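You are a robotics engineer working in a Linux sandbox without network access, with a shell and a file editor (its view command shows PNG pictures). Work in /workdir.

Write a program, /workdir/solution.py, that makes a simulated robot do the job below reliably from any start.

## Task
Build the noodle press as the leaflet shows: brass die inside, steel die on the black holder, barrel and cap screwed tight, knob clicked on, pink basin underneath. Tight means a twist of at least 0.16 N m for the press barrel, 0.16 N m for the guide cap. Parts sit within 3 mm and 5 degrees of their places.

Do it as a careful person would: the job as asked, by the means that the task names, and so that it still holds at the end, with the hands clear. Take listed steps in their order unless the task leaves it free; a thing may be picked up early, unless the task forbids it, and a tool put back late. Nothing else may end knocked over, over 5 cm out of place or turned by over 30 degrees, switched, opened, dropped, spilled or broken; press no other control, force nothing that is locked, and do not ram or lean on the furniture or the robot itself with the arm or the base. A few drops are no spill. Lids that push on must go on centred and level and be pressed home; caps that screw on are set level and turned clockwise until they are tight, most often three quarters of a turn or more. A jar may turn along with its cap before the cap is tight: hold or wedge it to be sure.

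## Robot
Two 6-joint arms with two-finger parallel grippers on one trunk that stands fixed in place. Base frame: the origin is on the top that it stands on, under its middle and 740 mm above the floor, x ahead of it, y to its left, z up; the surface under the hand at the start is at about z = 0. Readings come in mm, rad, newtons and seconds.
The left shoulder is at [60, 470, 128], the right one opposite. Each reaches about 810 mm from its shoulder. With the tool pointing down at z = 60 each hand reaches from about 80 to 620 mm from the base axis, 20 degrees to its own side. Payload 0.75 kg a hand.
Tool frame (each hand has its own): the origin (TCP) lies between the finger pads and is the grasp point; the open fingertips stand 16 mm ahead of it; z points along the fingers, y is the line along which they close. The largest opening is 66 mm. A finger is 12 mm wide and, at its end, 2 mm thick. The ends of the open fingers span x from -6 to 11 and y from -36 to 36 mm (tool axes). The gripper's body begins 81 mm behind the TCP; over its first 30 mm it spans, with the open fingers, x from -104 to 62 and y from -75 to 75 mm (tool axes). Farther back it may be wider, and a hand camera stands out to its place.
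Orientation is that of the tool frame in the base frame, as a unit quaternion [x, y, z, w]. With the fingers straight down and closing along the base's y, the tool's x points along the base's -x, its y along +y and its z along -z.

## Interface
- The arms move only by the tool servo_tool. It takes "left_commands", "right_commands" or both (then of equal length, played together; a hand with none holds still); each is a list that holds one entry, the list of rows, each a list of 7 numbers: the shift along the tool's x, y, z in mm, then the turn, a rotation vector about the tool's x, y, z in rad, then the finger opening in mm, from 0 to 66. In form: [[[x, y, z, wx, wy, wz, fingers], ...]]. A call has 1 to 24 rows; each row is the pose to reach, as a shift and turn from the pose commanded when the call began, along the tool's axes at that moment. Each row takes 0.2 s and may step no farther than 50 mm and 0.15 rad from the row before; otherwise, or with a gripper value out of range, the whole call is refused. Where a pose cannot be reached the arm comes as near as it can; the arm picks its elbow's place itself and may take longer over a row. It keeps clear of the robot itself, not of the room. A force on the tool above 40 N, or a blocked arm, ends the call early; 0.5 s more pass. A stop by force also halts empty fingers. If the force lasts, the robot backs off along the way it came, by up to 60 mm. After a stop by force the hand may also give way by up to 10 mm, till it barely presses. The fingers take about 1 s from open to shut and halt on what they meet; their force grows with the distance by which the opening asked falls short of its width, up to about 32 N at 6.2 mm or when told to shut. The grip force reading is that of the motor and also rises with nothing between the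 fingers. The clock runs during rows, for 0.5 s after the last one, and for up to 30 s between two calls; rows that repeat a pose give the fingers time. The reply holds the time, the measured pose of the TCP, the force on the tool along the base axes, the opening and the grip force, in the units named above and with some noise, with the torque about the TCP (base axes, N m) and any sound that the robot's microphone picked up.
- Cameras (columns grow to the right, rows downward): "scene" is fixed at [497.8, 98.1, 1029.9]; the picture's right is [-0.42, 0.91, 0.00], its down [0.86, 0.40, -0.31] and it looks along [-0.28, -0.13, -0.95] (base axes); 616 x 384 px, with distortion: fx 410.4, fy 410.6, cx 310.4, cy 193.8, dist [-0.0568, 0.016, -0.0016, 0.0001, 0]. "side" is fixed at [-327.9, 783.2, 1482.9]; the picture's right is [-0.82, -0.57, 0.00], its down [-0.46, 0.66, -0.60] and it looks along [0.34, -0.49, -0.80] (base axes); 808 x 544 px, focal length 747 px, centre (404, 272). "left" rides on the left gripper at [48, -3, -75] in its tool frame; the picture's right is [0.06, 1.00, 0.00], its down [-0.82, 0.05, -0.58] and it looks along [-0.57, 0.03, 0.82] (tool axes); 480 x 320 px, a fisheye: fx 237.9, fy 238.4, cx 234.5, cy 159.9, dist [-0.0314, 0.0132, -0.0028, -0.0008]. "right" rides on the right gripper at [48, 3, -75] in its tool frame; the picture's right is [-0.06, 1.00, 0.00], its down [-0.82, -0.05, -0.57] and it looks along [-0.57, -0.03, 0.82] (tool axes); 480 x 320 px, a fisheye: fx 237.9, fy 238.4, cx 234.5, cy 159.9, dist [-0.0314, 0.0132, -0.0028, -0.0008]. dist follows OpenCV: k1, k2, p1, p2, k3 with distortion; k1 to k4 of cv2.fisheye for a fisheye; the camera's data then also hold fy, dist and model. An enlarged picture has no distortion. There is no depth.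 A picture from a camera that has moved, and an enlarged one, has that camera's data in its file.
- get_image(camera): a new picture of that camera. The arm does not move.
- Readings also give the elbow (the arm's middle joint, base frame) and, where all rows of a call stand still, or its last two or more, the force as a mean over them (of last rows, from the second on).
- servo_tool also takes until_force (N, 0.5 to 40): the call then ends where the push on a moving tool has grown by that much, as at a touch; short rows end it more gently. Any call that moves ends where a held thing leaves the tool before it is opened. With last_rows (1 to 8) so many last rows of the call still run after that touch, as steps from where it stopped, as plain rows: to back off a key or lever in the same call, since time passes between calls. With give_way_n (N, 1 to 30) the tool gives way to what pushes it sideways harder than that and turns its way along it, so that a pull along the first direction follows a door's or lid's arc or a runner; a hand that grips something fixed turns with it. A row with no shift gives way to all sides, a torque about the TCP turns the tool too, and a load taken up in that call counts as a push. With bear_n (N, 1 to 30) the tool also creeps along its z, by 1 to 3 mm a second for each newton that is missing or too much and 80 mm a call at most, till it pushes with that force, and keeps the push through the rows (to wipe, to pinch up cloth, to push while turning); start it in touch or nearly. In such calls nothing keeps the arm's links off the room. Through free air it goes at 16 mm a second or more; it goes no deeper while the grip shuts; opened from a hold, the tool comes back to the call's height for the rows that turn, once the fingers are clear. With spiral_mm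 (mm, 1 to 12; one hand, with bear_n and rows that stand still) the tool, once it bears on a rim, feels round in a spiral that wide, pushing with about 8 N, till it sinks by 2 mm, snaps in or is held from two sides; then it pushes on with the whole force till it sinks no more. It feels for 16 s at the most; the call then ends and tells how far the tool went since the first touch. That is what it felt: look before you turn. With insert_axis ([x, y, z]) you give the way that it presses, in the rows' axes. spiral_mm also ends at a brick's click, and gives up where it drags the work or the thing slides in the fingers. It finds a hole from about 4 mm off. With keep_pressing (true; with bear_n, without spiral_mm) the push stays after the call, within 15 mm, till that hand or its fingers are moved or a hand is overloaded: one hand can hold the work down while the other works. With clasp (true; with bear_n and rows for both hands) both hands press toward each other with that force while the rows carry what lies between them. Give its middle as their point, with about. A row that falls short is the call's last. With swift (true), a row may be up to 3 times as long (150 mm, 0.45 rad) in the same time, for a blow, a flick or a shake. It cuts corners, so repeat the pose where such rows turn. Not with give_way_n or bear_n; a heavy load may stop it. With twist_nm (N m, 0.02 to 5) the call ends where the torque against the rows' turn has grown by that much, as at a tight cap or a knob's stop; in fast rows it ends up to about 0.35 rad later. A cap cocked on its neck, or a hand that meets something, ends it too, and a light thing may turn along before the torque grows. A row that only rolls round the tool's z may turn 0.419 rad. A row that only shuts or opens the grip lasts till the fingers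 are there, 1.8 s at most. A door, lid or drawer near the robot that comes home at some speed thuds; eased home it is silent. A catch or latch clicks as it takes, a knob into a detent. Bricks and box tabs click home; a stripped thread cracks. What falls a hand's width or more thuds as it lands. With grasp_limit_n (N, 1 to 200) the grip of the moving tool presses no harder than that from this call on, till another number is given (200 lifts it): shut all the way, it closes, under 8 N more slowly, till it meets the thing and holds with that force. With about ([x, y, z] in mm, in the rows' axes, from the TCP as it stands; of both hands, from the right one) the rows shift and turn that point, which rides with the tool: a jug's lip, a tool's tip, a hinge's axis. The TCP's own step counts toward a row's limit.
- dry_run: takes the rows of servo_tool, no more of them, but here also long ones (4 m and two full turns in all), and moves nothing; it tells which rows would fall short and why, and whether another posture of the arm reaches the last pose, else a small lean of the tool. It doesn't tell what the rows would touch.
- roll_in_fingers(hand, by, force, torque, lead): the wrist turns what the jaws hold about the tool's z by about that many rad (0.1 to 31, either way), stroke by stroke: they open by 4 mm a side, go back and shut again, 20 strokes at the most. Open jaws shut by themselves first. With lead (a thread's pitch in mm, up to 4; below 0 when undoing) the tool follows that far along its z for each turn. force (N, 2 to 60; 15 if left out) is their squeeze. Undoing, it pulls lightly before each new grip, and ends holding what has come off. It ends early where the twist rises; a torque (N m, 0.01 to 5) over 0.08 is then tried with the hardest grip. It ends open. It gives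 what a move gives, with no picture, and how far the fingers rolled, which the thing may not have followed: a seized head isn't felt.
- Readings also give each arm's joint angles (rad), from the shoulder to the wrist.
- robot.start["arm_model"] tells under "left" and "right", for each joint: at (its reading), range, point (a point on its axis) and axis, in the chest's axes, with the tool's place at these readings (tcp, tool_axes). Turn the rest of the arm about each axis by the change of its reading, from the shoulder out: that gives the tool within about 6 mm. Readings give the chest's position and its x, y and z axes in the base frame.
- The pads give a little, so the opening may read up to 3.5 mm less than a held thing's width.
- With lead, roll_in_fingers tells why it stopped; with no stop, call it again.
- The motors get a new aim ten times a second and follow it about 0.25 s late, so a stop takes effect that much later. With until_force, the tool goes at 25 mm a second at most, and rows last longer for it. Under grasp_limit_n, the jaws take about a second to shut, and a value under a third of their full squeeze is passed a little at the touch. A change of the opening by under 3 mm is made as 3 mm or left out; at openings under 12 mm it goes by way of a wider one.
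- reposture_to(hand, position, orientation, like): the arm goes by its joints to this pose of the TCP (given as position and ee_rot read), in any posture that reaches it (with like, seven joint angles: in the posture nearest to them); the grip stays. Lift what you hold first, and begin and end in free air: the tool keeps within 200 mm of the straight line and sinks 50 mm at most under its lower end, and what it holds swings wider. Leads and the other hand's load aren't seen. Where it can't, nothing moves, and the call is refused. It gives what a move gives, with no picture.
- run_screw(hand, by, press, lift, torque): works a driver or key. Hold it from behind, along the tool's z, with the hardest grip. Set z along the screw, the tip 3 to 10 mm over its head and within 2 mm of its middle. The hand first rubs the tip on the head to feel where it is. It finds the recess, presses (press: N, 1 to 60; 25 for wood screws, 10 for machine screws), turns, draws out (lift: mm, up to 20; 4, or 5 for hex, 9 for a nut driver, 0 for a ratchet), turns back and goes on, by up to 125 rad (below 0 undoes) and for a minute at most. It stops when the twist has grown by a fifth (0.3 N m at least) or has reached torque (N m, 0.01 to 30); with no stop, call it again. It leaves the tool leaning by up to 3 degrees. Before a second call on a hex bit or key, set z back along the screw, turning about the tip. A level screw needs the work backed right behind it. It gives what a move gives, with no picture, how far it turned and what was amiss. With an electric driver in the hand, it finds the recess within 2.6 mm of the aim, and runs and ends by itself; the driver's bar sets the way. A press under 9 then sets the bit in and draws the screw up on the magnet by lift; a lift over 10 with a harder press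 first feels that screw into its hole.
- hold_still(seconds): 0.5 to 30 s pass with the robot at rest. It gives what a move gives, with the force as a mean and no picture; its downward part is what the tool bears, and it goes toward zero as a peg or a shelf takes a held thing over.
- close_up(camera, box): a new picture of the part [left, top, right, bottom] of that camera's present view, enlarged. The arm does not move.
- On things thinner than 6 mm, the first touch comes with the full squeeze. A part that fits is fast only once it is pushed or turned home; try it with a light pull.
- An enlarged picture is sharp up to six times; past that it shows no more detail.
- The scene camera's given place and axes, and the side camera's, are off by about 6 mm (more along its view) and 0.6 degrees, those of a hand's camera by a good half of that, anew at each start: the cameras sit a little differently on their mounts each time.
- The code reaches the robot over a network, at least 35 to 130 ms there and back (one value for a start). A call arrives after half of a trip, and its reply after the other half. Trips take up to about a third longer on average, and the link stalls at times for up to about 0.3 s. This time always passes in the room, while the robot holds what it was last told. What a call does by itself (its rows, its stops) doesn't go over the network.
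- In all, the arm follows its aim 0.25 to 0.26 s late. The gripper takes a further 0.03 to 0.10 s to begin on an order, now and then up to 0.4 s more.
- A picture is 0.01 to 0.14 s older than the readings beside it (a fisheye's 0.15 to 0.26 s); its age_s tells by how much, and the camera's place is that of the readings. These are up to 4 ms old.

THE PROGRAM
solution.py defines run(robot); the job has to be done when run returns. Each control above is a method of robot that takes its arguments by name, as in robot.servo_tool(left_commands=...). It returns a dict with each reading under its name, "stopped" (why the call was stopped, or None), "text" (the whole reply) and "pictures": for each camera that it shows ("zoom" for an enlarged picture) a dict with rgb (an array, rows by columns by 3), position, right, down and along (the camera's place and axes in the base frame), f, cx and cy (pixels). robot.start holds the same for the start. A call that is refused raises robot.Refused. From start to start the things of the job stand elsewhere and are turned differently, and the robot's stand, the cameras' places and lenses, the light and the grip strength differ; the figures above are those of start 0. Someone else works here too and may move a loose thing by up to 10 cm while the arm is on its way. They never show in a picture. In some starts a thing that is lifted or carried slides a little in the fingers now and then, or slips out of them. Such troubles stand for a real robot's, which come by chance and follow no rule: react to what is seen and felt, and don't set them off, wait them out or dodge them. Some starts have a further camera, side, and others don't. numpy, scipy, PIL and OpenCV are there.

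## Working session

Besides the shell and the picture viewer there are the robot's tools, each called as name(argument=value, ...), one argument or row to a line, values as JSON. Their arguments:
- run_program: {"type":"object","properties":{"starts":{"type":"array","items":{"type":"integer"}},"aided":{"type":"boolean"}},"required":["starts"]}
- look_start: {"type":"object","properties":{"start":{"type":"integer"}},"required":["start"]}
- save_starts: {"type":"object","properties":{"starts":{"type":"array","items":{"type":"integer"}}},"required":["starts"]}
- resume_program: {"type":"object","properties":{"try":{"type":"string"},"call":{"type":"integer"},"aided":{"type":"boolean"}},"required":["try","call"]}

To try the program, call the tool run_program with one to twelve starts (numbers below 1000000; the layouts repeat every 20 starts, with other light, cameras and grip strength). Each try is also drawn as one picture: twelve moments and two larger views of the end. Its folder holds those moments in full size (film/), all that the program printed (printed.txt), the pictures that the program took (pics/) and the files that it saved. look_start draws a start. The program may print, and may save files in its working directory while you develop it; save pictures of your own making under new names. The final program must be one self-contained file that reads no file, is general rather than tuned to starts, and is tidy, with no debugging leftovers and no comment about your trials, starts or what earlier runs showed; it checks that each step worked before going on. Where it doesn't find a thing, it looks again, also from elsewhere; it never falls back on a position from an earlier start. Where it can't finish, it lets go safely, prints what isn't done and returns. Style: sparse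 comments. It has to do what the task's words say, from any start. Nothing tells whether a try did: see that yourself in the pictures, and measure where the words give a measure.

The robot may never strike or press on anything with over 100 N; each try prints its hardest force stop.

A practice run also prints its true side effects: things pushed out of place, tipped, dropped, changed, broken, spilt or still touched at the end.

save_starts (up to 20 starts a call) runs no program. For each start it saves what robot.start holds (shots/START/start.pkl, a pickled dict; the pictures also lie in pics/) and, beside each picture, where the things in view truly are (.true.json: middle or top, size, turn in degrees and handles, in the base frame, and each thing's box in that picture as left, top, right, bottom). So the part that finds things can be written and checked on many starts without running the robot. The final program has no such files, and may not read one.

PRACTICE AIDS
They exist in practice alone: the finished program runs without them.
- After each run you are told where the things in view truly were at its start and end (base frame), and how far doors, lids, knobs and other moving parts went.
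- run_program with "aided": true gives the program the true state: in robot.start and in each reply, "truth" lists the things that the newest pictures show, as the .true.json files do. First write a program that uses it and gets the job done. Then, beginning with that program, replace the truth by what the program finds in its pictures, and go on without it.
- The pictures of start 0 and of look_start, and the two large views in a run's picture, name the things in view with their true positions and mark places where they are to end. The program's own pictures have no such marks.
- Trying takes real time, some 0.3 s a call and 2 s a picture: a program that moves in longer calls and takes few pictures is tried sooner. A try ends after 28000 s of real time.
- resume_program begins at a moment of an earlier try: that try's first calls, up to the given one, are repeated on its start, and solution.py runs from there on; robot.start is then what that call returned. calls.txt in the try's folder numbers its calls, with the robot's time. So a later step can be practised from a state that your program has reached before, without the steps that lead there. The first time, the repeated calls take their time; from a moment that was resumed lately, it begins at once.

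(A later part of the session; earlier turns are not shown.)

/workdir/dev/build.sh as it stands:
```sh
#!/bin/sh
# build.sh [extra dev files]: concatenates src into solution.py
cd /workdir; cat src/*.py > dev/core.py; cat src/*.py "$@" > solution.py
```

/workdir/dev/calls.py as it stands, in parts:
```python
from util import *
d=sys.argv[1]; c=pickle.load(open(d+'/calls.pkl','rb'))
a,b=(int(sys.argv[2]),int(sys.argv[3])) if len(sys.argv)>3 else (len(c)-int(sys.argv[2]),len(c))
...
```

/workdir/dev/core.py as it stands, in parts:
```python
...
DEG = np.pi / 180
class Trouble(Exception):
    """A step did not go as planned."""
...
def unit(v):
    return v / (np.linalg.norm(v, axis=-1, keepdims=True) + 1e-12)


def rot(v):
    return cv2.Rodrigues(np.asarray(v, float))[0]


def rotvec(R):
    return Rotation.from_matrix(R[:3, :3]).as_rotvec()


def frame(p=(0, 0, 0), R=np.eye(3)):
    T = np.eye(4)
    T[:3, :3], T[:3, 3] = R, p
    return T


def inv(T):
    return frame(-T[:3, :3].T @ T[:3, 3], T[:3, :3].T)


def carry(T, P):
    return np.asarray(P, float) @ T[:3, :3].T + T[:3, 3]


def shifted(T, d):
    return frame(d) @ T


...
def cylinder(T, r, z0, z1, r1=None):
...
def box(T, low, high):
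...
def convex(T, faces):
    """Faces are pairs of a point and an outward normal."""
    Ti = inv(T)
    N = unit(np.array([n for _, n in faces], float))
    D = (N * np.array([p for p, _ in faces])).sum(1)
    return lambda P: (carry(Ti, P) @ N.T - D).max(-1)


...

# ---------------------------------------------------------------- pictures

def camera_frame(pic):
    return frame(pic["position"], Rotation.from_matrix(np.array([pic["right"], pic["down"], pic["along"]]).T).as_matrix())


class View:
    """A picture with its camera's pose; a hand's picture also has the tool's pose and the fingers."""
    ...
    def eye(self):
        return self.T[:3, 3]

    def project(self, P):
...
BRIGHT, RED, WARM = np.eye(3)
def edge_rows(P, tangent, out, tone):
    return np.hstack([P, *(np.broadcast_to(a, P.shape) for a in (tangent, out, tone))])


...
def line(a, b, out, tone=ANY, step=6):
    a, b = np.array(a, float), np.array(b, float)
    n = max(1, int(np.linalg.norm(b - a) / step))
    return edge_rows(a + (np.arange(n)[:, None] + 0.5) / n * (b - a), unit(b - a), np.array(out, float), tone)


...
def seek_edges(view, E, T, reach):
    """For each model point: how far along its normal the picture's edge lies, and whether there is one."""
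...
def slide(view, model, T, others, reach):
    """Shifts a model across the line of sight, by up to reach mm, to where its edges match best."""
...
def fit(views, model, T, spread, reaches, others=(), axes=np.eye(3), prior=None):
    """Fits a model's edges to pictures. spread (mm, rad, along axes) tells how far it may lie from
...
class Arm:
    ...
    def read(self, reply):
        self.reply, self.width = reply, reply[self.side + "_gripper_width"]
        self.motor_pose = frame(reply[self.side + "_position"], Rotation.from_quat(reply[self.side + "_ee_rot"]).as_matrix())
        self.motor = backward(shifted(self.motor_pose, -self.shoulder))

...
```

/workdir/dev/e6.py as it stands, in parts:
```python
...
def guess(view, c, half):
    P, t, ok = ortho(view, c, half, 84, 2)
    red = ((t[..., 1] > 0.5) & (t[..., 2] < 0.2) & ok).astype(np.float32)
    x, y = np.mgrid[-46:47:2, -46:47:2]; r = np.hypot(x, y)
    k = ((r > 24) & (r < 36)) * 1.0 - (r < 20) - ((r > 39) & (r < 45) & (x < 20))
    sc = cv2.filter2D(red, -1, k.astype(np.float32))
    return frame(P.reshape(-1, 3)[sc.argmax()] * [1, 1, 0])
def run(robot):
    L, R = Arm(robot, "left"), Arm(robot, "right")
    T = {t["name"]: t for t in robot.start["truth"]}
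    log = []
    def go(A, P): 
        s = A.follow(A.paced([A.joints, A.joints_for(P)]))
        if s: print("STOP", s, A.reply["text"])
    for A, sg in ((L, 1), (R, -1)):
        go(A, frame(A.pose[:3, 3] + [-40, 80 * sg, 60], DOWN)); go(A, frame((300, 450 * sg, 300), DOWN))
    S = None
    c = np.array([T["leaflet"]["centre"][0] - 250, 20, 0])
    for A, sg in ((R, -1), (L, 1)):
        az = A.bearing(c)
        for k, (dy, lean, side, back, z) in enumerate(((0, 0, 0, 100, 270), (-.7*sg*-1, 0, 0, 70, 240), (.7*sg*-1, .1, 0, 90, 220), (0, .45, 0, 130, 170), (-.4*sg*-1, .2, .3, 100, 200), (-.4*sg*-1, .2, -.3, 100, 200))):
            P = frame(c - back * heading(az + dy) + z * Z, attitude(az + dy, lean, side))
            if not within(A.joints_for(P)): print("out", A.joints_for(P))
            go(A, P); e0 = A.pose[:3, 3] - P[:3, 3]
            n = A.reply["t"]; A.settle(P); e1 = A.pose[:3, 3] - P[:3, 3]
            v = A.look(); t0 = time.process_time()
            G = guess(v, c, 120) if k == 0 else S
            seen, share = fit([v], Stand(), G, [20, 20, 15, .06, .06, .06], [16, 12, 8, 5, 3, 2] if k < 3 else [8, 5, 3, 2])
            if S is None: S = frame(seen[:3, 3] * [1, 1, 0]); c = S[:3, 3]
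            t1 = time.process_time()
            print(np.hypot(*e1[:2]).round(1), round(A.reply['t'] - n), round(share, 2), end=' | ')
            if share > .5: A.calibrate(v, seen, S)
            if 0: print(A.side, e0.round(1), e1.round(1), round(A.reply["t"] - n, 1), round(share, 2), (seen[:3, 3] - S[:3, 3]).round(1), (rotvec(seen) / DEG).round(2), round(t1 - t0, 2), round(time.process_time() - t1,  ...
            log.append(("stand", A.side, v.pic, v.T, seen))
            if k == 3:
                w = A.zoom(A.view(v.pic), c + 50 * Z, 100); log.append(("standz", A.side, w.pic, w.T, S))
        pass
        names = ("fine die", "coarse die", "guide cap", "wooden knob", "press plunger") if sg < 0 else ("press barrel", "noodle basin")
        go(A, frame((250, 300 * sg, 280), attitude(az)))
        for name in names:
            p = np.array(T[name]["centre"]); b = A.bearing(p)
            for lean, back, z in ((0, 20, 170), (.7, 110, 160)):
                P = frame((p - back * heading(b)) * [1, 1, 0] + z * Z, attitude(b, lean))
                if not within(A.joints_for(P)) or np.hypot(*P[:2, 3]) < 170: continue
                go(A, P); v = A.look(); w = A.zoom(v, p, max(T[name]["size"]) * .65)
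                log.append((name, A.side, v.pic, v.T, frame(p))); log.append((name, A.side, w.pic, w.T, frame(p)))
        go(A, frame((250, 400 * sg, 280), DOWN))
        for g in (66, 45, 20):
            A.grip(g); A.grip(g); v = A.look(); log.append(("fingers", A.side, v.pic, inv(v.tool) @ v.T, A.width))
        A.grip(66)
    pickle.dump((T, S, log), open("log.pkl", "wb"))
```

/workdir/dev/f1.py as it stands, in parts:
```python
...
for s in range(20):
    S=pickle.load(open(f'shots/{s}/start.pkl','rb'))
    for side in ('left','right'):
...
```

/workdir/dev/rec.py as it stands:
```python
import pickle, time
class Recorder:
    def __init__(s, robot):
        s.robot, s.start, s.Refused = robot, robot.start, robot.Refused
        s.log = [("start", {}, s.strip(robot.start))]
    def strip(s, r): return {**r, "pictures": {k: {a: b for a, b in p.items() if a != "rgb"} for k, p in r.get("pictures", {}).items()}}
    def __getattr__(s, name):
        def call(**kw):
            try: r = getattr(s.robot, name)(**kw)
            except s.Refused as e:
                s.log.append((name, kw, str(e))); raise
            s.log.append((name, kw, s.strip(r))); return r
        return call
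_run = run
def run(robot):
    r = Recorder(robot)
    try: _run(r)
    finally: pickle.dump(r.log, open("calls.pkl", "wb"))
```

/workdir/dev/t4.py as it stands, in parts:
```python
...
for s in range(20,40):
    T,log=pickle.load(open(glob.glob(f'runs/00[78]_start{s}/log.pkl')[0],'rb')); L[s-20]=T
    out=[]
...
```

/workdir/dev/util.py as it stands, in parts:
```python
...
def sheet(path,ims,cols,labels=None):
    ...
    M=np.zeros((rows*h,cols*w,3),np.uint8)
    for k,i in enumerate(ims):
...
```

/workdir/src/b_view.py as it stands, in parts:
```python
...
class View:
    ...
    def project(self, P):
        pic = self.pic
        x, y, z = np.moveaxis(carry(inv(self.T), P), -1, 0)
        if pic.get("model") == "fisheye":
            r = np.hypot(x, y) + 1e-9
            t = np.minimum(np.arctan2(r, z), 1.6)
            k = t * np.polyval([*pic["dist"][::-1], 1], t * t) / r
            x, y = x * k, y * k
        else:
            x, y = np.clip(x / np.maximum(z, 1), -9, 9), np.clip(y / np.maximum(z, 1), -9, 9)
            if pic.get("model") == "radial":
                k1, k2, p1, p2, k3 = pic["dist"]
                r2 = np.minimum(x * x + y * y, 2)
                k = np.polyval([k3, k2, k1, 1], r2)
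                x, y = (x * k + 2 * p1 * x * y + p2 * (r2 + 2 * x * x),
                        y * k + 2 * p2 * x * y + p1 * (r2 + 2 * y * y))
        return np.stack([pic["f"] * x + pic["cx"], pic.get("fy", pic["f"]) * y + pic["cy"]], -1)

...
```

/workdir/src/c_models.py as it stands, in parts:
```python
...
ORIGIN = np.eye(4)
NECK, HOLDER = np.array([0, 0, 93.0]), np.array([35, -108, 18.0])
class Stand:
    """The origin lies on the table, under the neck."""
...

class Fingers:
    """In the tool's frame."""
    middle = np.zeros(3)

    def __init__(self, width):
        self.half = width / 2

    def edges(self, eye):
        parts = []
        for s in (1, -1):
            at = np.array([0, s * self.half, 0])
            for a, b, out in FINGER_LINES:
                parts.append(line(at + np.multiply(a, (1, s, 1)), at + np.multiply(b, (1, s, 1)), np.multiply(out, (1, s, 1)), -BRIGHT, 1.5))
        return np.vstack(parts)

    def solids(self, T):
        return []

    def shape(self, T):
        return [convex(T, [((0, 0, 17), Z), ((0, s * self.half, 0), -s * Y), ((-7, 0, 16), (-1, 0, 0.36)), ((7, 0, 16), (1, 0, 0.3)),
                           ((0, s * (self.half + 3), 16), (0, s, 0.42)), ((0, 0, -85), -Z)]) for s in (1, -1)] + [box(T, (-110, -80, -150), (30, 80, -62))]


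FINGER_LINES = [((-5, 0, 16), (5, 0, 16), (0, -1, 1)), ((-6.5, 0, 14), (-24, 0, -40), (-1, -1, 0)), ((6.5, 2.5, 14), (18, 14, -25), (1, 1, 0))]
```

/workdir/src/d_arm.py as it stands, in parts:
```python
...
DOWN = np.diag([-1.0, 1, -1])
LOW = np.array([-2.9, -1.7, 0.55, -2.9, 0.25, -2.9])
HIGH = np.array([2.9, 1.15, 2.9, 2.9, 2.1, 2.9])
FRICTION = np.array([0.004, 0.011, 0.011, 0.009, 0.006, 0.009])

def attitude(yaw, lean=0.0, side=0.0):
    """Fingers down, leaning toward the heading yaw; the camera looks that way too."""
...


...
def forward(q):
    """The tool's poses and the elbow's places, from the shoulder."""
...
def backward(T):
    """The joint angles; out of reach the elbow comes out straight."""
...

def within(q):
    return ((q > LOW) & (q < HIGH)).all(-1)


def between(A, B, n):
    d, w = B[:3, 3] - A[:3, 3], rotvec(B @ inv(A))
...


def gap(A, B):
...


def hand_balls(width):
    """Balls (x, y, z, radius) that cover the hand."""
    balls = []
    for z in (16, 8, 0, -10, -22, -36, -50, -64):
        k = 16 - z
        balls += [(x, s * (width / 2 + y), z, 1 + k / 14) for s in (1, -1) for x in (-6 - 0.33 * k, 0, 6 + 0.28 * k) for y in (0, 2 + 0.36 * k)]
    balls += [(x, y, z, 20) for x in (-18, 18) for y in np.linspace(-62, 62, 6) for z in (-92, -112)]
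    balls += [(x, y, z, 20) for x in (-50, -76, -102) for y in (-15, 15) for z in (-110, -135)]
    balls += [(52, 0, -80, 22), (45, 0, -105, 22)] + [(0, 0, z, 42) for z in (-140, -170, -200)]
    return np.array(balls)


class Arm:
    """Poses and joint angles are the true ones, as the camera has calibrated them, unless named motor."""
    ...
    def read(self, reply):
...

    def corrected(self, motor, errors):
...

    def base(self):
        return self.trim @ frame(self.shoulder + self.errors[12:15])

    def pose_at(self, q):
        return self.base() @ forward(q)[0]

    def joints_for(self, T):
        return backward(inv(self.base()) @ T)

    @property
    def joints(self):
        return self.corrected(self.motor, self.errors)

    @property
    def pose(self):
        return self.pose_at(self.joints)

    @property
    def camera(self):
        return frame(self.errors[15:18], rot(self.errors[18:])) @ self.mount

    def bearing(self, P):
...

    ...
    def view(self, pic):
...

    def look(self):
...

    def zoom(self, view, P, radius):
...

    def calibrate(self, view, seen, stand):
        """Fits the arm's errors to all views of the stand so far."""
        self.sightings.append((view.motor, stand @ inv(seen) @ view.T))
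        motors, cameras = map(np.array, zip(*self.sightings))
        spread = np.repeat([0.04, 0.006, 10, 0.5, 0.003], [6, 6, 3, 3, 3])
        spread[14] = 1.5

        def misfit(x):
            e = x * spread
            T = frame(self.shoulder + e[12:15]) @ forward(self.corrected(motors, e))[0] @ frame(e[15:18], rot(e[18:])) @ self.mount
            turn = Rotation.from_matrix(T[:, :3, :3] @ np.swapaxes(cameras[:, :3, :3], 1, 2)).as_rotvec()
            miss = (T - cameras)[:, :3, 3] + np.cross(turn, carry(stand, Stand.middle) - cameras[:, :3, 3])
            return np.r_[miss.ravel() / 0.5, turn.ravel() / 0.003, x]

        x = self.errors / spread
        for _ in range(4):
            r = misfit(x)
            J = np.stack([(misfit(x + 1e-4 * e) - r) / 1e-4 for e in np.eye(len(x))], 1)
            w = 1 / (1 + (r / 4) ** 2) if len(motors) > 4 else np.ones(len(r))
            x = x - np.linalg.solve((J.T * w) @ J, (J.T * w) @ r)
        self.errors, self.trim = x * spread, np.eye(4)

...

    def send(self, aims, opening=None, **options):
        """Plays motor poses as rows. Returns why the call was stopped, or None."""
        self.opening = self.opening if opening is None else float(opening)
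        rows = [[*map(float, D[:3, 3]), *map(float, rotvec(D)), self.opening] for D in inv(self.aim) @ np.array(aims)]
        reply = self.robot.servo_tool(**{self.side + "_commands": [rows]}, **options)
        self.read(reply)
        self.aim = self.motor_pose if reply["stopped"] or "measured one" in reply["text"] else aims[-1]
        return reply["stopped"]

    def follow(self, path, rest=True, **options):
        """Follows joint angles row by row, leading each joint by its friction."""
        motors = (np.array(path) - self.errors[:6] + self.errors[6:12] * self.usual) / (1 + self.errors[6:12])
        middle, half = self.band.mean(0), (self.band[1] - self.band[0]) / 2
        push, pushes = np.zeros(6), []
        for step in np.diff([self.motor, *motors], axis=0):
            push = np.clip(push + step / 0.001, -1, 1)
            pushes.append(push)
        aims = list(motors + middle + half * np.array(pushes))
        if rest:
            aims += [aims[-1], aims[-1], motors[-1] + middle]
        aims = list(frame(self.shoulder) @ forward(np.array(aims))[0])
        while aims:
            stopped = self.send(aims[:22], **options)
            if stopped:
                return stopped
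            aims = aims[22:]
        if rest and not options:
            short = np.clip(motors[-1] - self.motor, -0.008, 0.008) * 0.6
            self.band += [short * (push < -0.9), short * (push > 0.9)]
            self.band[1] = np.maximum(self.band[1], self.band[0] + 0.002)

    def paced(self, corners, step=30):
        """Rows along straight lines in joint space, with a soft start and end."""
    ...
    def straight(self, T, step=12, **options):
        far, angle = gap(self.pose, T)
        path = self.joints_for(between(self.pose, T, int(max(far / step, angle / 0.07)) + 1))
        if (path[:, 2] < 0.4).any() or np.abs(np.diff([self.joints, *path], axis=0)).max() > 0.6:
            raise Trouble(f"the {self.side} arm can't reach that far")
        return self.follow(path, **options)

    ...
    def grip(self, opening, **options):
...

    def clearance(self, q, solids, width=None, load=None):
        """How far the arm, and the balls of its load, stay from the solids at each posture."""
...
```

```bash
cd /workdir && python3 - <<'E'
s=open('src/d_arm.py').read()
s=s.replace('''LOW = np.array([-2.9, -1.7, 0.55, -2.9, 0.25, -2.9])
HIGH = np.array([2.9, 1.15, 2.9, 2.9, 2.1, 2.9])
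''','''LOW = np.array([-0.95, -1.75, 0.5, -2.95, 0.25, -2.95])
HIGH = np.array([1.315, 1.18, 3.0, 2.95, 2.15, 2.95])
''')
s=s.replace('''def within(q):
    return ((q > LOW) & (q < HIGH)).all(-1)


''','')
s=s.replace('''    def base(self):''','''    def motor_for(self, q):
        return (q - self.errors[:6] + self.errors[6:12] * self.usual) / (1 + self.errors[6:12])

    def room(self, q):
        """How far a posture keeps from the joints' limits."""
        motor = self.motor_for(q) * [-np.sign(self.shoulder[1]), 1, 1, 1, 1, 1]
        return np.minimum(motor - LOW, HIGH - motor).min(-1)

    def base(self):''')
s=s.replace("(np.array(path) - self.errors[:6] + self.errors[6:12] * self.usual) / (1 + self.errors[6:12])","self.motor_for(np.array(path))")
a=s.index("    def send("); b=s.index("    def follow(")
s=s[:a]+'''    def rows(self, aims):
        return {self.side + "_commands": [[[*map(float, D[:3, 3]), *map(float, rotvec(D)), self.opening] for D in inv(self.aim) @ np.array(aims)]]}

    def send(self, aims, opening=None, **options):
        """Plays motor poses as rows. Returns why the call was stopped, or None."""
        self.opening = self.opening if opening is None else float(opening)
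        far, angle = gap(self.aim, aims[0])
        aims = [*between(self.aim, aims[0], int(max(far / 45, angle / 0.14)) + 1), *aims[1:]][:24]
        reply = self.robot.servo_tool(**self.rows(aims), **options)
        self.read(reply)
        stopped = reply["stopped"] or ("out of reach" if "out of reach" in reply["text"] else None)
        self.aim = self.motor_pose if stopped else aims[-1]
        return stopped

    def reaches(self, path):
        aims = frame(self.shoulder) @ forward(self.motor_for(np.array(path)))[0]
        return "fall short" not in self.robot.dry_run(**self.rows(aims))["text"]

'''+s[b:]
s=s.replace("if (path[:, 2] < 0.4).any() or","if self.room(path).min() < -0.12 or")
s+='''
    def raised(self, q, height):
        T = shifted(self.pose_at(q), height * Z)
        wrist = carry(T, -199.7 * Z) - self.shoulder
        inward = max(0, np.hypot(*wrist[:2]) - np.sqrt(max(590 ** 2 - wrist[2] ** 2, 0)))
        return self.joints_for(shifted(T, -inward * unit(wrist * [1, 1, 0])))

    def route(self, goal, solids, load=None):
        """The shortest way by joints, lifted at either end as need be, that keeps well clear."""
        start, ways = self.joints, []
        for a, b in [(0, 0), *((a, b) for a in (0, 50, 120, 200, 300) for b in (0, 50, 120, 200, 300) if a or b)]:
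            corners = [start, self.raised(start, a), self.raised(goal, b), goal]
            if self.room(np.array(corners[1:3])).min() > min(self.room(start), 0) - 0.02:
                ways.append(self.paced(corners))
        ends = self.clearance(np.array([start, goal]), solids, load=load)
        best = None
        for way in sorted(ways, key=len):
            P = self.pose_at(np.array([start, *way]))[:, :3, 3]
            wanted = np.minimum(25, np.minimum(ends[0] + 0.3 * np.linalg.norm(P - P[0], axis=1), ends[1] + 0.3 * np.linalg.norm(P - P[-1], axis=1)))
            lack = (wanted[1:] - self.clearance(way, solids, load=load)).max()
            if best is None or lack < best[0]:
                best = lack, way
            if lack < 2:
                break
        if best is None or best[0] > 14:
            raise Trouble(f"the {self.side} arm has no clear way")
        return best[1]

    def go(self, goal, solids, load=None):
        way = self.route(goal, solids, load)
        self.trim = np.eye(4)
        stopped = self.follow(way)
        if stopped:
            raise Trouble(f"the {self.side} arm was stopped on its way: {stopped}")

    def viewpoints(self, P, far, solids, leans=(0, 0.25, 0.5), sides=(0,)):
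        """Clear postures from which the camera sees a point, just below the fingertips."""
        R = np.array([attitude(self.bearing(P) + a, b, c) for a in np.arange(-2.4, 2.5, 0.3) for b in leans for c in sides])
        T = np.tile(np.eye(4), (len(R), 1, 1))
        T[:, :3, :3], T[:, :3, 3] = R, P - R @ (self.camera[:3, 3] + far * np.array([-0.33, 0, 0.944]))
        q = self.joints_for(T)
        q = q[self.room(q) > 0.03]
        return q[self.clearance(q, solids) > 20] if len(q) else q
'''
open('src/d_arm.py','w').write(s)
s=open('src/c_models.py').read()
s=s.replace("FINGER_LINES = [((-5, 0, 16), (5, 0, 16), (0, -1, 1)), ((-6.5, 0, 14), (-24, 0, -40), (-1, -1, 0)), ((6.5, 2.5, 14), (18, 14, -25), (1, 1, 0))]",
"FINGER_LINES = [((-3.5, 0, 16), (3.5, 0, 16), (0, 0, 1)), ((-5.7, 0, 14), (-13, 0, -45), (-1, 0, 0)), ((6.5, 2.5, 14), (14, 10, -20), (1, 0, 0))]")
s+='''

def robot_solids():
    return [cylinder(ORIGIN, 48, -5, 115), cylinder(ORIGIN, 24, 0, 1000),
            *(cylinder(frame((60, y, 0)), r, -5, z) for y in (470, -470) for r, z in ((100, 20), (62, 165)))]
'''
open('src/c_models.py','w').write(s)
s=open('dev/e6.py').read()
a=s.index("def run(robot)")
s=s[:a]+'''def run(robot):
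    L, R = Arm(robot, "left"), Arm(robot, "right")
    T = {t["name"]: t for t in robot.start["truth"]}
    log = []
    lf = np.array(T["leaflet"]["centre"])
    solids = robot_solids() + [box(ORIGIN, (-900, -900, -100), (900, 900, 125)), convex(frame(lf * [1, 1, 0]), [((-110, 0, 0), (-1, 0, .45)), ((0, 0, 275), Z), ((0, 230, 0), Y), ((0, -230, 0), -Y)])]
    for A, sg in ((L, 1), (R, -1)):
        A.go(A.joints_for(frame((300, 450 * sg, 300), DOWN)), solids)
    S = None
    c = np.array([lf[0] - 250, 20, 0])
    for A, sg in ((R, -1), (L, 1)):
        done = []
        for k, far in enumerate((330, 280, 240, 220, 220, 220, 200)):
            Q = A.viewpoints(c + [0, -15, 40], far, solids, sides=(-.25, 0, .25) if k else (0,))
            Q = Q[np.abs(Q[:, 5]) < 1.6]
            if not len(Q): continue
            q = Q[np.argmax(np.linalg.norm((Q[:, None] - done) * [3, 2, 2, 1.5, 1.5, .7], axis=2).min(1))] if done else Q[np.abs(Q[:, 5]).argmin()]
            done.append(q); A.go(q, solids)
            v = A.look()
            G = guess(v, c, 120) if k == 0 else S
            seen, share = fit([v], Stand(), G, [20, 20, 15, .06, .06, .06], [16, 12, 8, 5, 3, 2] if k < 3 else [12, 8, 5, 3, 2])
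            if S is None: S = frame(seen[:3, 3] * [1, 1, 0]); c = S[:3, 3]
            if share > .5: A.calibrate(v, seen, S)
            print(round(share, 2), end=" ")
            log.append(("stand", A.side, v.pic, v.T, seen))
            if k >= 5:
                w = A.zoom(A.view(v.pic), c + 50 * Z, 110); log.append(("standz", A.side, w.pic, w.T, S))
        names = ("fine die", "coarse die", "guide cap", "wooden knob", "press plunger") if sg < 0 else ("press barrel", "noodle basin")
        for name in names:
            p = np.array(T[name]["centre"]); b = A.bearing(p)
            for lean, far in ((0, 240), (.8, 290)):
                Q = A.viewpoints(p, far, [*robot_solids(), box(ORIGIN, (-900, -900, -100), (900, 900, 105)), solids[-1]], (lean,))
                if not len(Q): continue
                try: A.go(Q[np.abs(Q[:, 5]).argmin()], solids)
                except Trouble as e: print(e); continue
                v = A.look(); w = A.zoom(v, p, max(T[name]["size"]) * .65)
                log.append((name, A.side, v.pic, v.T, frame(p))); log.append((name, A.side, w.pic, w.T, frame(p)))
        A.go(A.joints_for(frame((220, 420 * sg, 280), attitude(0, -.3))), solids)
        for g in (66, 45, 20):
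            A.grip(g); A.grip(g); v = A.look(); log.append(("fingers", A.side, v.pic, inv(v.tool) @ v.T, A.width))
        A.grip(66)
    pickle.dump((T, S, log), open("log.pkl", "wb"))
'''
open('dev/e6.py','w').write(s)
E
dev/build.sh dev/e6.py dev/rec.py
```

```text
(no output)
```

run_program(
  starts=[2,4,7,10,13,19],
  aided=true,
)

```text
start 2: the program ran to its end; ended at 136 s after 82 calls; force stops 0; side effects: none; picture: runs/018_start2/film.png
truly, at the start (base frame, mm): noodle basin middle [166.0, 277.0, 24.0], turned 54.0 degrees; fine die middle [237.0, -256.0, 8.0], turned -46.0 degrees; coarse die middle [195.0, -329.0, 8.0], turned 96.0 degrees; press plunger middle [395.0, -408.0, 63.0], turned -138.0 degrees; press barrel middle [355.0, 160.0, 27.0], turned -172.0 degrees; guide cap middle [361.0, -208.0, 11.0], turned -104.0 degrees; wooden knob middle [186.0, -160.0, 18.0], turned 131.0 degrees; leaflet middle [531.0, 10.0, 133.0], turned -90.0 degrees
truly, at the end (base frame, mm): noodle basin middle [166.0, 277.0, 24.0], turned 54.0 degrees; fine die middle [237.0, -256.0, 8.0], turned -46.0 degrees; coarse die middle [195.0, -329.0, 8.0], turned 96.0 degrees; press plunger middle [395.0, -408.0, 63.0], turned -138.0 degrees; press barrel middle [355.0, 160.0, 27.0], turned -172.0 degrees; guide cap middle [361.0, -208.0, 11.0], turned -104.0 degrees; wooden knob middle [186.0, -160.0, 18.0], turned 131.0 degrees
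0.9 0.87 0.98 0.99 0.81 0.88 1.0 0.9 1.0 0.89 0.98 0.91

start 4: the program ran to its end; ended at 134 s after 78 calls; force stops 0; side effects: none; picture: runs/018_start4/film.png
truly, at the start (base frame, mm): noodle basin middle [314.0, 367.0, 24.0], turned 6.0 degrees; fine die middle [516.0, -264.0, 8.0], turned 95.0 degrees; coarse die middle [365.0, -159.0, 8.0], turned -118.0 degrees; press plunger middle [212.0, -371.0, 63.0], turned 83.0 degrees; press barrel middle [205.0, 166.0, 27.0], turned -1.0 degrees; guide cap middle [368.0, -259.0, 11.0], turned -41.0 degrees; wooden knob middle [146.0, -261.0, 18.0], turned -63.0 degrees; leaflet middle [573.0, -4.0, 133.0], turned -93.0 degrees
truly, at the end (base frame, mm): noodle basin middle [314.0, 367.0, 24.0], turned 6.0 degrees; fine die middle [516.0, -264.0, 8.0], turned 95.0 degrees; coarse die middle [365.0, -159.0, 8.0], turned -118.0 degrees; press plunger middle [212.0, -371.0, 63.0], turned 83.0 degrees; press barrel middle [205.0, 166.0, 27.0], turned -1.0 degrees; guide cap middle [368.0, -259.0, 11.0], turned -41.0 degrees; wooden knob middle [146.0, -261.0, 18.0], turned -63.0 degrees
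0.9 0.9 0.98 0.95 0.77 0.93 0.8 0.7 0.8 0.94 0.75 0.8

start 7: the program ran to its end; ended at 131 s after 79 calls; force stops 0; side effects: none; picture: runs/018_start7/film.png
truly, at the start (base frame, mm): noodle basin middle [124.0, 254.0, 24.0], turned -155.0 degrees; fine die middle [266.0, -282.0, 8.0], turned -153.0 degrees; coarse die middle [281.0, -207.0, 8.0], turned -124.0 degrees; press plunger middle [244.0, -424.0, 63.0], turned 75.0 degrees; press barrel middle [297.0, 237.0, 27.0], turned 83.0 degrees; guide cap middle [-27.0, -192.0, 11.0], turned -117.0 degrees; wooden knob middle [458.0, -292.0, 18.0], turned 67.0 degrees; leaflet middle [483.0, 33.0, 133.0], turned -91.0 degrees
truly, at the end (base frame, mm): noodle basin middle [124.0, 254.0, 24.0], turned -155.0 degrees; fine die middle [266.0, -282.0, 8.0], turned -153.0 degrees; coarse die middle [281.0, -207.0, 8.0], turned -124.0 degrees; press plunger middle [244.0, -424.0, 63.0], turned 75.0 degrees; press barrel middle [297.0, 237.0, 27.0], turned 83.0 degrees; guide cap middle [-27.0, -192.0, 11.0], turned -117.0 degrees; wooden knob middle [458.0, -292.0, 18.0], turned 67.0 degrees
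0.93 0.82 0.91 0.84 0.89 0.94 0.99 0.88 0.99 0.99 0.92 0.98

start 10: the program ran to its end; ended at 131 s after 79 calls; force stops 0; side effects: none; picture: runs/018_start10/film.png
truly, at the start (base frame, mm): noodle basin middle [103.0, 213.0, 24.0], turned -13.0 degrees; fine die middle [254.0, -162.0, 8.0], turned -7.0 degrees; coarse die middle [362.0, -215.0, 8.0], turned -155.0 degrees; press plunger middle [329.0, -297.0, 63.0], turned 49.0 degrees; press barrel middle [302.0, 331.0, 27.0], turned -160.0 degrees; guide cap middle [173.0, -222.0, 11.0], turned 142.0 degrees; wooden knob middle [227.0, -350.0, 18.0], turned 125.0 degrees; leaflet middle [481.0, 60.0, 133.0], turned -90.0 degrees
truly, at the end (base frame, mm): noodle basin middle [103.0, 213.0, 24.0], turned -13.0 degrees; fine die middle [254.0, -162.0, 8.0], turned -7.0 degrees; coarse die middle [362.0, -215.0, 8.0], turned -155.0 degrees; press plunger middle [329.0, -297.0, 63.0], turned 49.0 degrees; press barrel middle [302.0, 331.0, 27.0], turned -160.0 degrees; guide cap middle [173.0, -222.0, 11.0], turned 142.0 degrees; wooden knob middle [227.0, -350.0, 18.0], turned 125.0 degrees
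0.93 0.88 0.85 0.89 0.96 0.81 0.91 0.88 0.81 0.89 0.82 0.84

start 13: the program ran to its end; ended at 116 s after 75 calls; force stops 0; side effects: none; picture: runs/018_start13/film.png
truly, at the start (base frame, mm): noodle basin middle [207.0, 296.0, 24.0], turned 96.0 degrees; fine die middle [206.0, -297.0, 8.0], turned -12.0 degrees; coarse die middle [255.0, -146.0, 8.0], turned -9.0 degrees; press plunger middle [336.0, -145.0, 63.0], turned -116.0 degrees; press barrel middle [377.0, 286.0, 27.0], turned -173.0 degrees; guide cap middle [485.0, -289.0, 11.0], turned 138.0 degrees; wooden knob middle [310.0, -262.0, 18.0], turned 44.0 degrees; leaflet middle [568.0, 41.0, 133.0], turned -94.0 degrees
truly, at the end (base frame, mm): noodle basin middle [207.0, 296.0, 24.0], turned 96.0 degrees; fine die middle [206.0, -297.0, 8.0], turned -12.0 degrees; coarse die middle [255.0, -146.0, 8.0], turned -9.0 degrees; press plunger middle [336.0, -145.0, 63.0], turned -116.0 degrees; press barrel middle [377.0, 286.0, 27.0], turned -173.0 degrees; guide cap middle [485.0, -289.0, 11.0], turned 138.0 degrees; wooden knob middle [310.0, -262.0, 18.0], turned 44.0 degrees
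0.81 0.82 0.9 0.9 0.75 0.95 0.86 0.92 0.94 1.0 0.86

start 19: the program ran to its end; ended at 131 s after 80 calls; force stops 0; side effects: none; picture: runs/018_start19/film.png
truly, at the start (base frame, mm): noodle basin middle [222.0, 179.0, 24.0], turned 13.0 degrees; fine die middle [415.0, -243.0, 8.0], turned -147.0 degrees; coarse die middle [290.0, -287.0, 8.0], turned 138.0 degrees; press plunger middle [511.0, -353.0, 63.0], turned 85.0 degrees; press barrel middle [465.0, 286.0, 27.0], turned -76.0 degrees; guide cap middle [304.0, -191.0, 11.0], turned 124.0 degrees; wooden knob middle [346.0, -391.0, 18.0], turned -2.0 degrees; leaflet middle [561.0, -5.0, 133.0], turned -89.0 degrees
truly, at the end (base frame, mm): noodle basin middle [222.0, 179.0, 24.0], turned 13.0 degrees; fine die middle [415.0, -243.0, 8.0], turned -147.0 degrees; coarse die middle [290.0, -287.0, 8.0], turned 138.0 degrees; press plunger middle [511.0, -353.0, 63.0], turned 85.0 degrees; press barrel middle [465.0, 286.0, 27.0], turned -76.0 degrees; guide cap middle [304.0, -191.0, 11.0], turned 124.0 degrees; wooden knob middle [346.0, -391.0, 18.0], turned -2.0 degrees
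0.99 0.91 0.92 0.97 0.82 1.0 0.76 0.77 0.81 0.86 0.71 0.92
```

```bash
cd /workdir && cat > dev/f2.py <<'E'
from util import *
hands=[]
for d in sorted(glob.glob('runs/018*')):
    T,S,log=pickle.load(open(d+'/log.pkl','rb')); c=pickle.load(open(d+'/calls.pkl','rb'))[0][2]
    for side in ('left','right'):
        M=inv(frame(c[side+'_position'],Rotation.from_quat(c[side+'_ee_rot']).as_matrix()))@camera_frame(c['pictures'][side])
        hands.append([(View(l[2],M),l[4]) for l in log if l[0]=='fingers' and l[1]==side])
n3=len(hands)
for s in range(20):
    if s in (2,4,7,10,13,19): continue
    S=pickle.load(open(f'shots/{s}/start.pkl','rb'))
    for side in ('left','right'):
        T=frame(S[side+'_position'],Rotation.from_quat(S[side+'_ee_rot']).as_matrix()); pic=S['pictures'][side]
        hands.append([(View(pic,inv(T)@camera_frame(pic)),S[side+'_gripper_width'])])
p=np.array([16, 0, -5.7,0,-13,0, 6.5,2.5,14,10.])
def E_(p,w):
    out=[]
    for s in (1,-1):
        for a,b,o,n in (((-3.5,p[1],p[0]),(3.5,p[1],p[0]),(0,0,1),6),((p[2],p[3],14),(p[4],p[5],-45),(-1,0,0),36),((p[6],p[7],14),(p[8],p[9],-20),(1,0,0),24)):
            a,b=[(np.array(x)+[0,w/2,0])*[1,s,1] for x in (a,b)]
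            out.append(edge_rows(a+(np.arange(n)[:,None]+.5)/n*(b-a),unit(b-a),np.array(o,float),-BRIGHT))
    return np.vstack(out)
def P_(x): return frame(x[:3],rot(x[3:]))
Xs=np.zeros((len(hands),6))
pp=np.array([.05,.05,5,1,5,3,5,3,5,5]); p0=p.copy(); px=np.array([3,3,3,.006,.006,.006])
for reach,free in ((24,0),(20,0),(14,1),(8,1),(5,1),(3,1),(3,1),(2,1)):
    Ms=[[seek_edges(v,E_(p,w),P_(x),reach) for v,w in h] for h,x in zip(hands,Xs)]
    def res(p,x,h,M): return np.concatenate([(((v.project(carry(P_(x),E_(p,w)[:,:3]))-m[1])*m[2]).sum(1)-m[3])*(m[4]>.9) for (v,w),m in zip(h,M)])
    for it in range(3):
        n=len(p); H=np.zeros((n+6*len(hands),)*2); g=np.zeros(len(H)); R=[]
        for i,(h,M) in enumerate(zip(hands,Ms)):
            r=res(p,Xs[i],h,M); R.append(r)
            J=np.stack([(res(p+1e-4*e,Xs[i],h,M)-r)/1e-4 for e in np.eye(n)]+[(res(p,Xs[i]+1e-5*e,h,M)-r)/1e-5 for e in np.eye(6)],1)
            s=max(.4,reach/4); w=.3/s**2/(1+(r/s)**2); k=np.r_[:n,n+6*i:n+6*i+6]
            H[np.ix_(k,k)]+=(J.T*w)@J; g[k]+=(J.T*w)@r
        pr=np.r_[pp*(1 if free else .001),np.tile(px,len(hands))]**-2.; v=np.r_[p-p0,Xs.ravel()]
        d=np.linalg.solve(H+np.diag(pr),g+pr*v); p=p-d[:n]; Xs=Xs-d[n:].reshape(-1,6)
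    R=np.concatenate(R); print(reach,np.median(np.abs(R[R!=0])).round(3),(R!=0).mean().round(2),p)
print(Xs.mean(0)*[1,1,1,57,57,57],Xs.std(0)*[1,1,1,57,57,57]); print(Xs[:n3]*[1,1,1,57,57,57])
ims=[]
for v,w in hands[0]+hands[5]:
    x=Xs[0 if len(ims)<3 else 5]; im=cv2.resize(v.rgb,None,fx=2,fy=2,interpolation=cv2.INTER_CUBIC)
    for u in v.project(carry(P_(x),E_(p,w)[:,:3])): cv2.circle(im,tuple(int(a) for a in (u+.5)*2),1,(0,255,0),-1)
    ims.append(im[::-1,::-1][:460,220:740])
sheet('v/a.png',ims,3)
E
time python3 dev/f2.py
```

```text
24 1.519 1.0 [ 16.    0.   -5.7   0.  -13.    0.    6.5   2.5  14.   10. ]
20 1.151 1.0 [ 16.    0.   -5.7   0.  -13.    0.    6.5   2.5  14.   10. ]
14 0.229 1.0 [ 16.     0.01  -1.59   0.12 -20.56   5.06   9.07   2.41  16.46  14.69]
8 0.157 1.0 [ 15.99   0.03  -1.96   0.28 -23.09   6.1    9.13   2.87  16.06  17.32]
5 0.122 1.0 [ 15.99   0.03  -1.98   0.29 -23.26   6.18   9.13   2.95  15.9   17.89]
3 0.098 0.99 [ 15.99   0.04  -1.92   0.28 -23.27   6.19   9.09   2.95  15.87  17.85]
3 0.097 0.99 [ 15.99   0.04  -1.92   0.28 -23.26   6.19   9.09   2.95  15.86  17.84]
2 0.087 0.99 [ 16.     0.05  -1.87   0.26 -23.25   6.19   9.06   2.94  15.85  17.79]
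[-0.02 -0.48 -0.33  0.08 -0.01 -0.01] [2.88 2.35 4.09 0.28 0.17 0.22]
[[ 2.18 -2.9  -2.23  0.15  0.25  0.33]
 [-5.38  1.14  1.57 -0.48 -0.37 -0.11]
 [-4.16 -1.07  1.66  0.05 -0.17  0.21]
 [ 3.45  0.38 -1.62  0.06 -0.01 -0.05]
 [-0.67  2.78 -0.92  0.23  0.01  0.05]
 [-0.4   0.43  5.61  0.13 -0.01 -0.32]
 [ 1.76  3.03 -4.04  0.04  0.12 -0.16]
 [-0.85 -3.38  4.51 -0.05  0.15  0.27]
 [-1.98 -4.17  0.8   0.56 -0.13  0.35]
 [-0.05  2.43 -4.82  0.01 -0.2  -0.52]
 [ 0.56 -1.71 -5.74  0.1   0.09  0.19]
 [ 3.55 -2.61 -2.62 -0.48  0.09 -0.08]]
real	0m6.585s
user	0m6.661s
sys	0m0.112s
```

View /workdir/v/a.png

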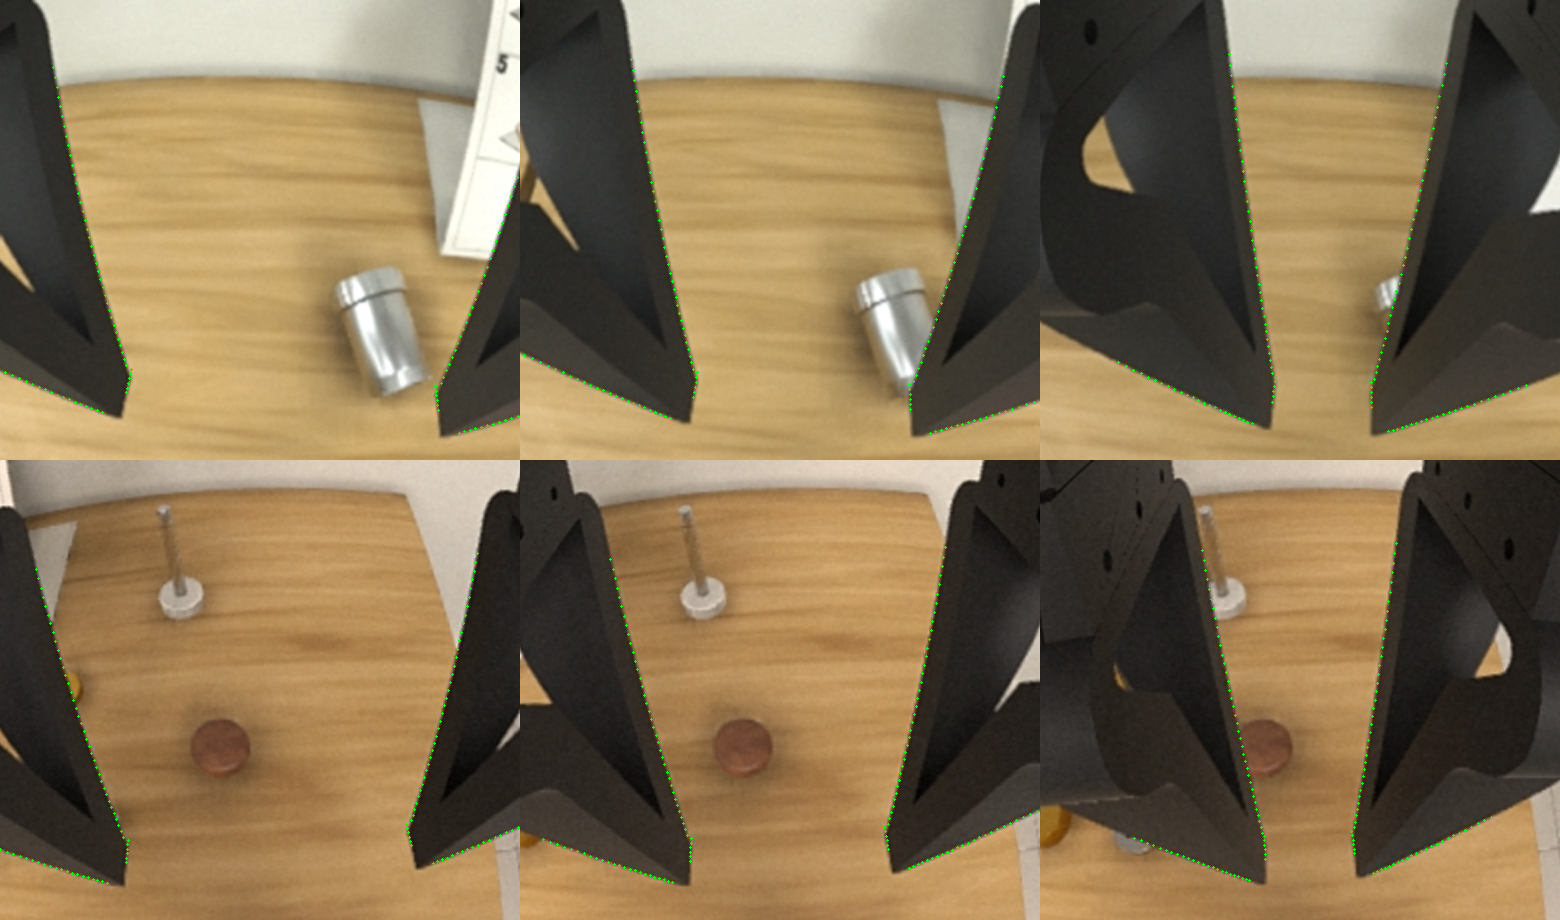

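```bash
cd /workdir && python3 - <<'E'
s=open('src/c_models.py').read()
a=s.index("class Fingers:"); b=s.index("def robot_solids")
s=s[:a]+'''class Fingers:
    """In the tool's frame."""
    middle = np.zeros(3)

    def __init__(self, width):
        self.half = width / 2

    def edges(self, eye):
        lines = (((0, 0, 16), (8, 0, 16), Z), ((-1.9, 0.26, 14), (-23.25, 6.2, -45), -X), ((9.06, 2.94, 14), (15.85, 17.8, -20), X))
        return np.vstack([line((a + self.half * Y) * [1, s, 1], (b + self.half * Y) * [1, s, 1], out, -BRIGHT, 1.2)
                          for a, b, out in lines for s in (1, -1)])

    def solids(self, T):
        return []

    def shape(self, T):
        return [box(T, (-110, -80, -150), (30, 80, -62)),
                *(convex(T, [((0, 0, 16.5), Z), ((0, 0, -85), -Z), ((-1.7, 0, 16), (-1, 0, 0.36)), ((10, 0, 16), (1, 0, 0.2)),
                             ((0, s * self.half, 16), (0, -s, -0.08)), ((0, s * (self.half + 2.5), 16), (0, s, 0.46))]) for s in (1, -1))]


'''+s[b:]
open('src/c_models.py','w').write(s)
s=open('src/d_arm.py').read()
s=s.replace("for x in (-6 - 0.33 * k, 0, 6 + 0.28 * k) for y in (0, 2 + 0.36 * k)]","for x in (-1.2 - 0.36 * k, 4, 9.6 + 0.2 * k) for y in (0.1 * k, 2 + 0.44 * k)]")
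s=s.replace('''    def calibrate(self''','''    def find_fingers(self, pic):
        """Measures where the camera sits on the hand."""
        view, fingers = View(pic, self.given_mount), Fingers(self.width)
        T = slide(view, fingers, ORIGIN, (), 8)[0]
        T, share = fit([view], fingers, T, [4, 4, 5, 0.004, 0.004, 0.004], [6, 5, 3, 2, 1, 0.5], prior=ORIGIN)
        if share > 0.8:
            self.mount = inv(T) @ self.given_mount
        return share > 0.8

    def calibrate(self''')
open('src/d_arm.py','w').write(s)
E
dev/build.sh
cat >> dev/util.py <<'E'
class Replay:
    """plays back a recorded run"""
    class Refused(Exception): pass
    def __init__(s,d):
        s.d=d; s.log=pickle.load(open(d+'/calls.pkl','rb')); s.files=sorted(glob.glob(d+'/pics/*.png'),key=lambda f:(int(f.split('/')[-1].split('_')[0]),f)); s.n=0
        s.start=s.log[0][2]
        for k,p in s.start['pictures'].items(): p['rgb']=cv2.imread(f'{d}/pics/000_{k}.png')[...,::-1].copy()
        s.files=[f for f in s.files if '/000_' not in f]; i=0
        for name,kw,r in s.log[1:]:
            if isinstance(r,dict):
                for k,p in r['pictures'].items(): p['file']=s.files[i]; i+=1
    def reply(s,n):
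        r=s.log[n][2]
        if isinstance(r,str): raise s.Refused(r)
        return {**r,'pictures':{k:{**p,'rgb':cv2.imread(p['file'])[...,::-1].copy()} for k,p in r['pictures'].items()}}
    def __getattr__(s,name):
        def call(**kw):
            s.n+=1
            if s.n>=len(s.log) or s.log[s.n][0]!=name: raise SystemExit(f'replay ends at {s.n} {name}')
            return s.reply(s.n)
        return call
E
cat > dev/c1.py <<'E'
from util import *
out=[]
for d in sorted(glob.glob('runs/018*')):
    T,S,log=pickle.load(open(d+'/log.pkl','rb')); rb=Replay(d); views=[]
    for side in ('right','left'):
        A=Arm(rb,side); ok=A.find_fingers(rb.start['pictures'][side]); M0=A.mount@inv(A.given_mount)
        ok2=A.find_fingers([l for l in log if l[0]=='fingers' and l[1]==side][0][2]); M=A.mount@inv(A.given_mount)
        pre=[]; dz=[]
        for l in log:
            if l[1]!=side: continue
            if l[0]=='stand':
                v=A.view(l[2]); seen,sh=fit([v],Stand(),v.T@inv(l[3])@l[4],[20,20,15,.06,.06,.06],[3,2,1.5]); pre.append(np.linalg.norm(carry(seen,NECK)-carry(S,NECK))); A.calibrate(v,seen,S); last=inv(v.T)@seen
            if l[0]=='standz':
                v=A.view(l[2]); seen,sh=fit([v],Stand(),S,[20,20,15,.06,.06,.06],[3,2,1.5,1]); dz.append(carry(inv(v.T)@seen,NECK)-carry(last,NECK))
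        res=[]
        for m,C in A.sightings: res.append(carry(A.pose_at(A.corrected(m,A.errors))@A.camera@inv(C)@S,NECK)-carry(S,NECK))
        print(d[-7:],side[0],ok,ok2,inv(M0)[:3,3],(inv(M)-inv(M0))[:3,3],'pre',np.round(pre,1),'rms',np.sqrt(np.mean(np.square(res),0)),'mount',A.errors[15:18],A.errors[18:]/DEG,'zoom',np.mean(dz,0))
        for l in log:
            if l[1]==side and l[0]!='fingers': v=A.view(l[2]); views.append((l[0],side,l[2],v.T,v.tool))
        shift=A.errors[12:15]
    out.append((d,T,S,shift,views))
pickle.dump(out,open('dev/views.pkl','wb'))
E
python3 dev/c1.py
```

```text
start10 r True True [-5.28  1.22  1.43] [-0.   -0.08  0.04] pre [7.  3.5 0.9 2.  1.  0.4] rms [0.19 0.41 0.11] mount [ 0.29 -0.06  0.09] [-0.12 -0.09 -0.01] zoom [ 0.54  0.21 -0.76]
start10 l True True [ 2.25 -2.94 -2.46] [-0.05  0.02  0.2 ] pre [14.7  4.1  4.6  2.9  1.4  0.8] rms [0.29 0.47 0.36] mount [-1.8  -0.3  -0.38] [-0.1  -0.48  0.01] zoom [0.14 0.54 0.36]
start13 r True True [ 3.4   0.46 -1.44] [-0.02 -0.12  0.02] pre [8.2 7.6 5.7 0.7 2. ] rms [0.74 0.81 0.65] mount [-0.12  0.02 -0.17] [ 0.24 -0.09 -0.01] zoom nan
start13 l True True [-4.18 -1.09  1.86] [-0.02  0.02 -0.06] pre [29.6  2.3  1.5  1.3  2.9  1. ] rms [0.27 0.46 0.45] mount [ 0.3  -0.73 -0.24] [ 0.02 -0.24  0.01] zoom [0.09 0.91 0.39]
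start19 r True True [-0.33  0.49  5.46] [-0.02 -0.04  0.05] pre [7.1 3.2 1.1 1.3 1.1 1.4] rms [0.4  0.28 0.2 ] mount [0.64 0.52 0.03] [ 0.04 -0.26 -0.02] zoom [ 0.24 -0.17  0.42]
start19 l True True [-0.62  2.73 -1.06] [-0.04  0.08  0.2 ] pre [25.8  4.3  4.2  1.8  3.4  1.5] rms [0.74 0.42 1.23] mount [ 1.21  0.79 -0.29] [-0.05 -0.15 -0.01] zoom [ 1.86  0.13 -0.64]
_start2 r True True [-0.85 -3.38  4.59] [-0.02 -0.05 -0.  ] pre [5.  2.6 3.  0.4 0.5 0.8] rms [0.24 0.28 0.25] mount [-0.05  0.64 -0.01] [-0.26 -0.17 -0.  ] zoom [ 0.68  0.47 -0.41]
_start2 l True True [ 1.81  3.04 -4.13] [-0.03  0.03  0.1 ] pre [21.8  4.   3.6  1.4  1.   0.8] rms [0.5  0.44 0.24] mount [0.22 1.31 0.02] [-0.04 -0.27  0.  ] zoom [-0.16  0.56  0.04]
_start4 r True True [-0.03  2.51 -4.76] [ 0.01 -0.05 -0.08] pre [5.5 4.5 3.4 1.8 2.  1.2] rms [0.61 0.39 0.84] mount [-0.45  0.56 -0.24] [ 0.18 -0.22 -0.01] zoom [ 0.29 -0.04 -0.02]
_start4 l True True [-1.98 -4.24  0.88] [-0.02  0.06  0.02] pre [11.5  3.7  3.2  4.   1.   1.1] rms [0.68 0.29 0.63] mount [-1.24  0.59 -0.4 ] [-0.12 -0.25  0.  ] zoom [-0.08  0.24 -0.05]
_start7 r True True [ 3.51 -2.55 -2.54] [ 0.   -0.06  0.08] pre [11.   3.3  2.5  0.8  0.4  0.5] rms [0.28 0.35 0.13] mount [-0.59 -0.08 -0.08] [ 0.01 -0.25 -0.  ] zoom [ 0.52  0.15 -0.24]
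_start7 l True True [ 0.53 -1.7  -5.68] [-0.01 -0.02  0.05] pre [44.6  4.5  3.3  1.   1.3  0.6] rms [0.19 0.27 0.34] mount [-1.56  0.5  -0.12] [ 0.06 -0.28 -0.01] zoom [0.16 0.16 0.19]
numpy/_core/fromnumeric.py:3860: RuntimeWarning: Mean of empty slice.
  return _methods._mean(a, axis=axis, dtype=dtype,
numpy/_core/_methods.py:144: RuntimeWarning: invalid value encountered in scalar divide
  ret = ret.dtype.type(ret / rcount)
```

```bash
cd /workdir && python3 - <<'E'
s=open('src/d_arm.py').read()
s=s.replace('''        return self.base() @ forward(q)[0]
''','''        return self.base() @ forward(q)[0] @ self.flange()
''').replace("return backward(inv(self.base()) @ T)","return backward(inv(self.base()) @ T @ inv(self.flange()))")
s=s.replace('''    @property
    def camera(self):
        return frame(self.errors[15:18], rot(self.errors[18:])) @ self.mount

''','').replace('''    def pose_at(self''','''    def flange(self):
        return frame(self.errors[15:18], rot(self.errors[18:]))

    def pose_at(self''').replace("self.camera","self.mount").replace("[0.04, 0.006, 10, 0.5, 0.003]","[0.04, 0.008, 10, 0.8, 0.004]")
open('src/d_arm.py','w').write(s)
s=open('src/b_view.py').read()
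s=s.replace('''pic.get("fy", pic["f"]) * y + pic["cy"]], -1)''','''pic.get("fy", pic["f"]) * y + pic["cy"]], -1) - 0.5''')
open('src/b_view.py','w').write(s)
E
sed -i 's/@A.camera@/@A.mount@/' dev/c1.py; dev/build.sh; python3 dev/f2.py | sed -n 8,9p
```

```text
2 0.086 0.99 [ 15.99   0.04  -2.05   0.26 -23.33   6.19   8.86   3.01  15.69  17.92]
[-0.02 -0.28 -0.43  0.03 -0.01 -0.05] [2.88 2.35 4.08 0.28 0.17 0.22]
```

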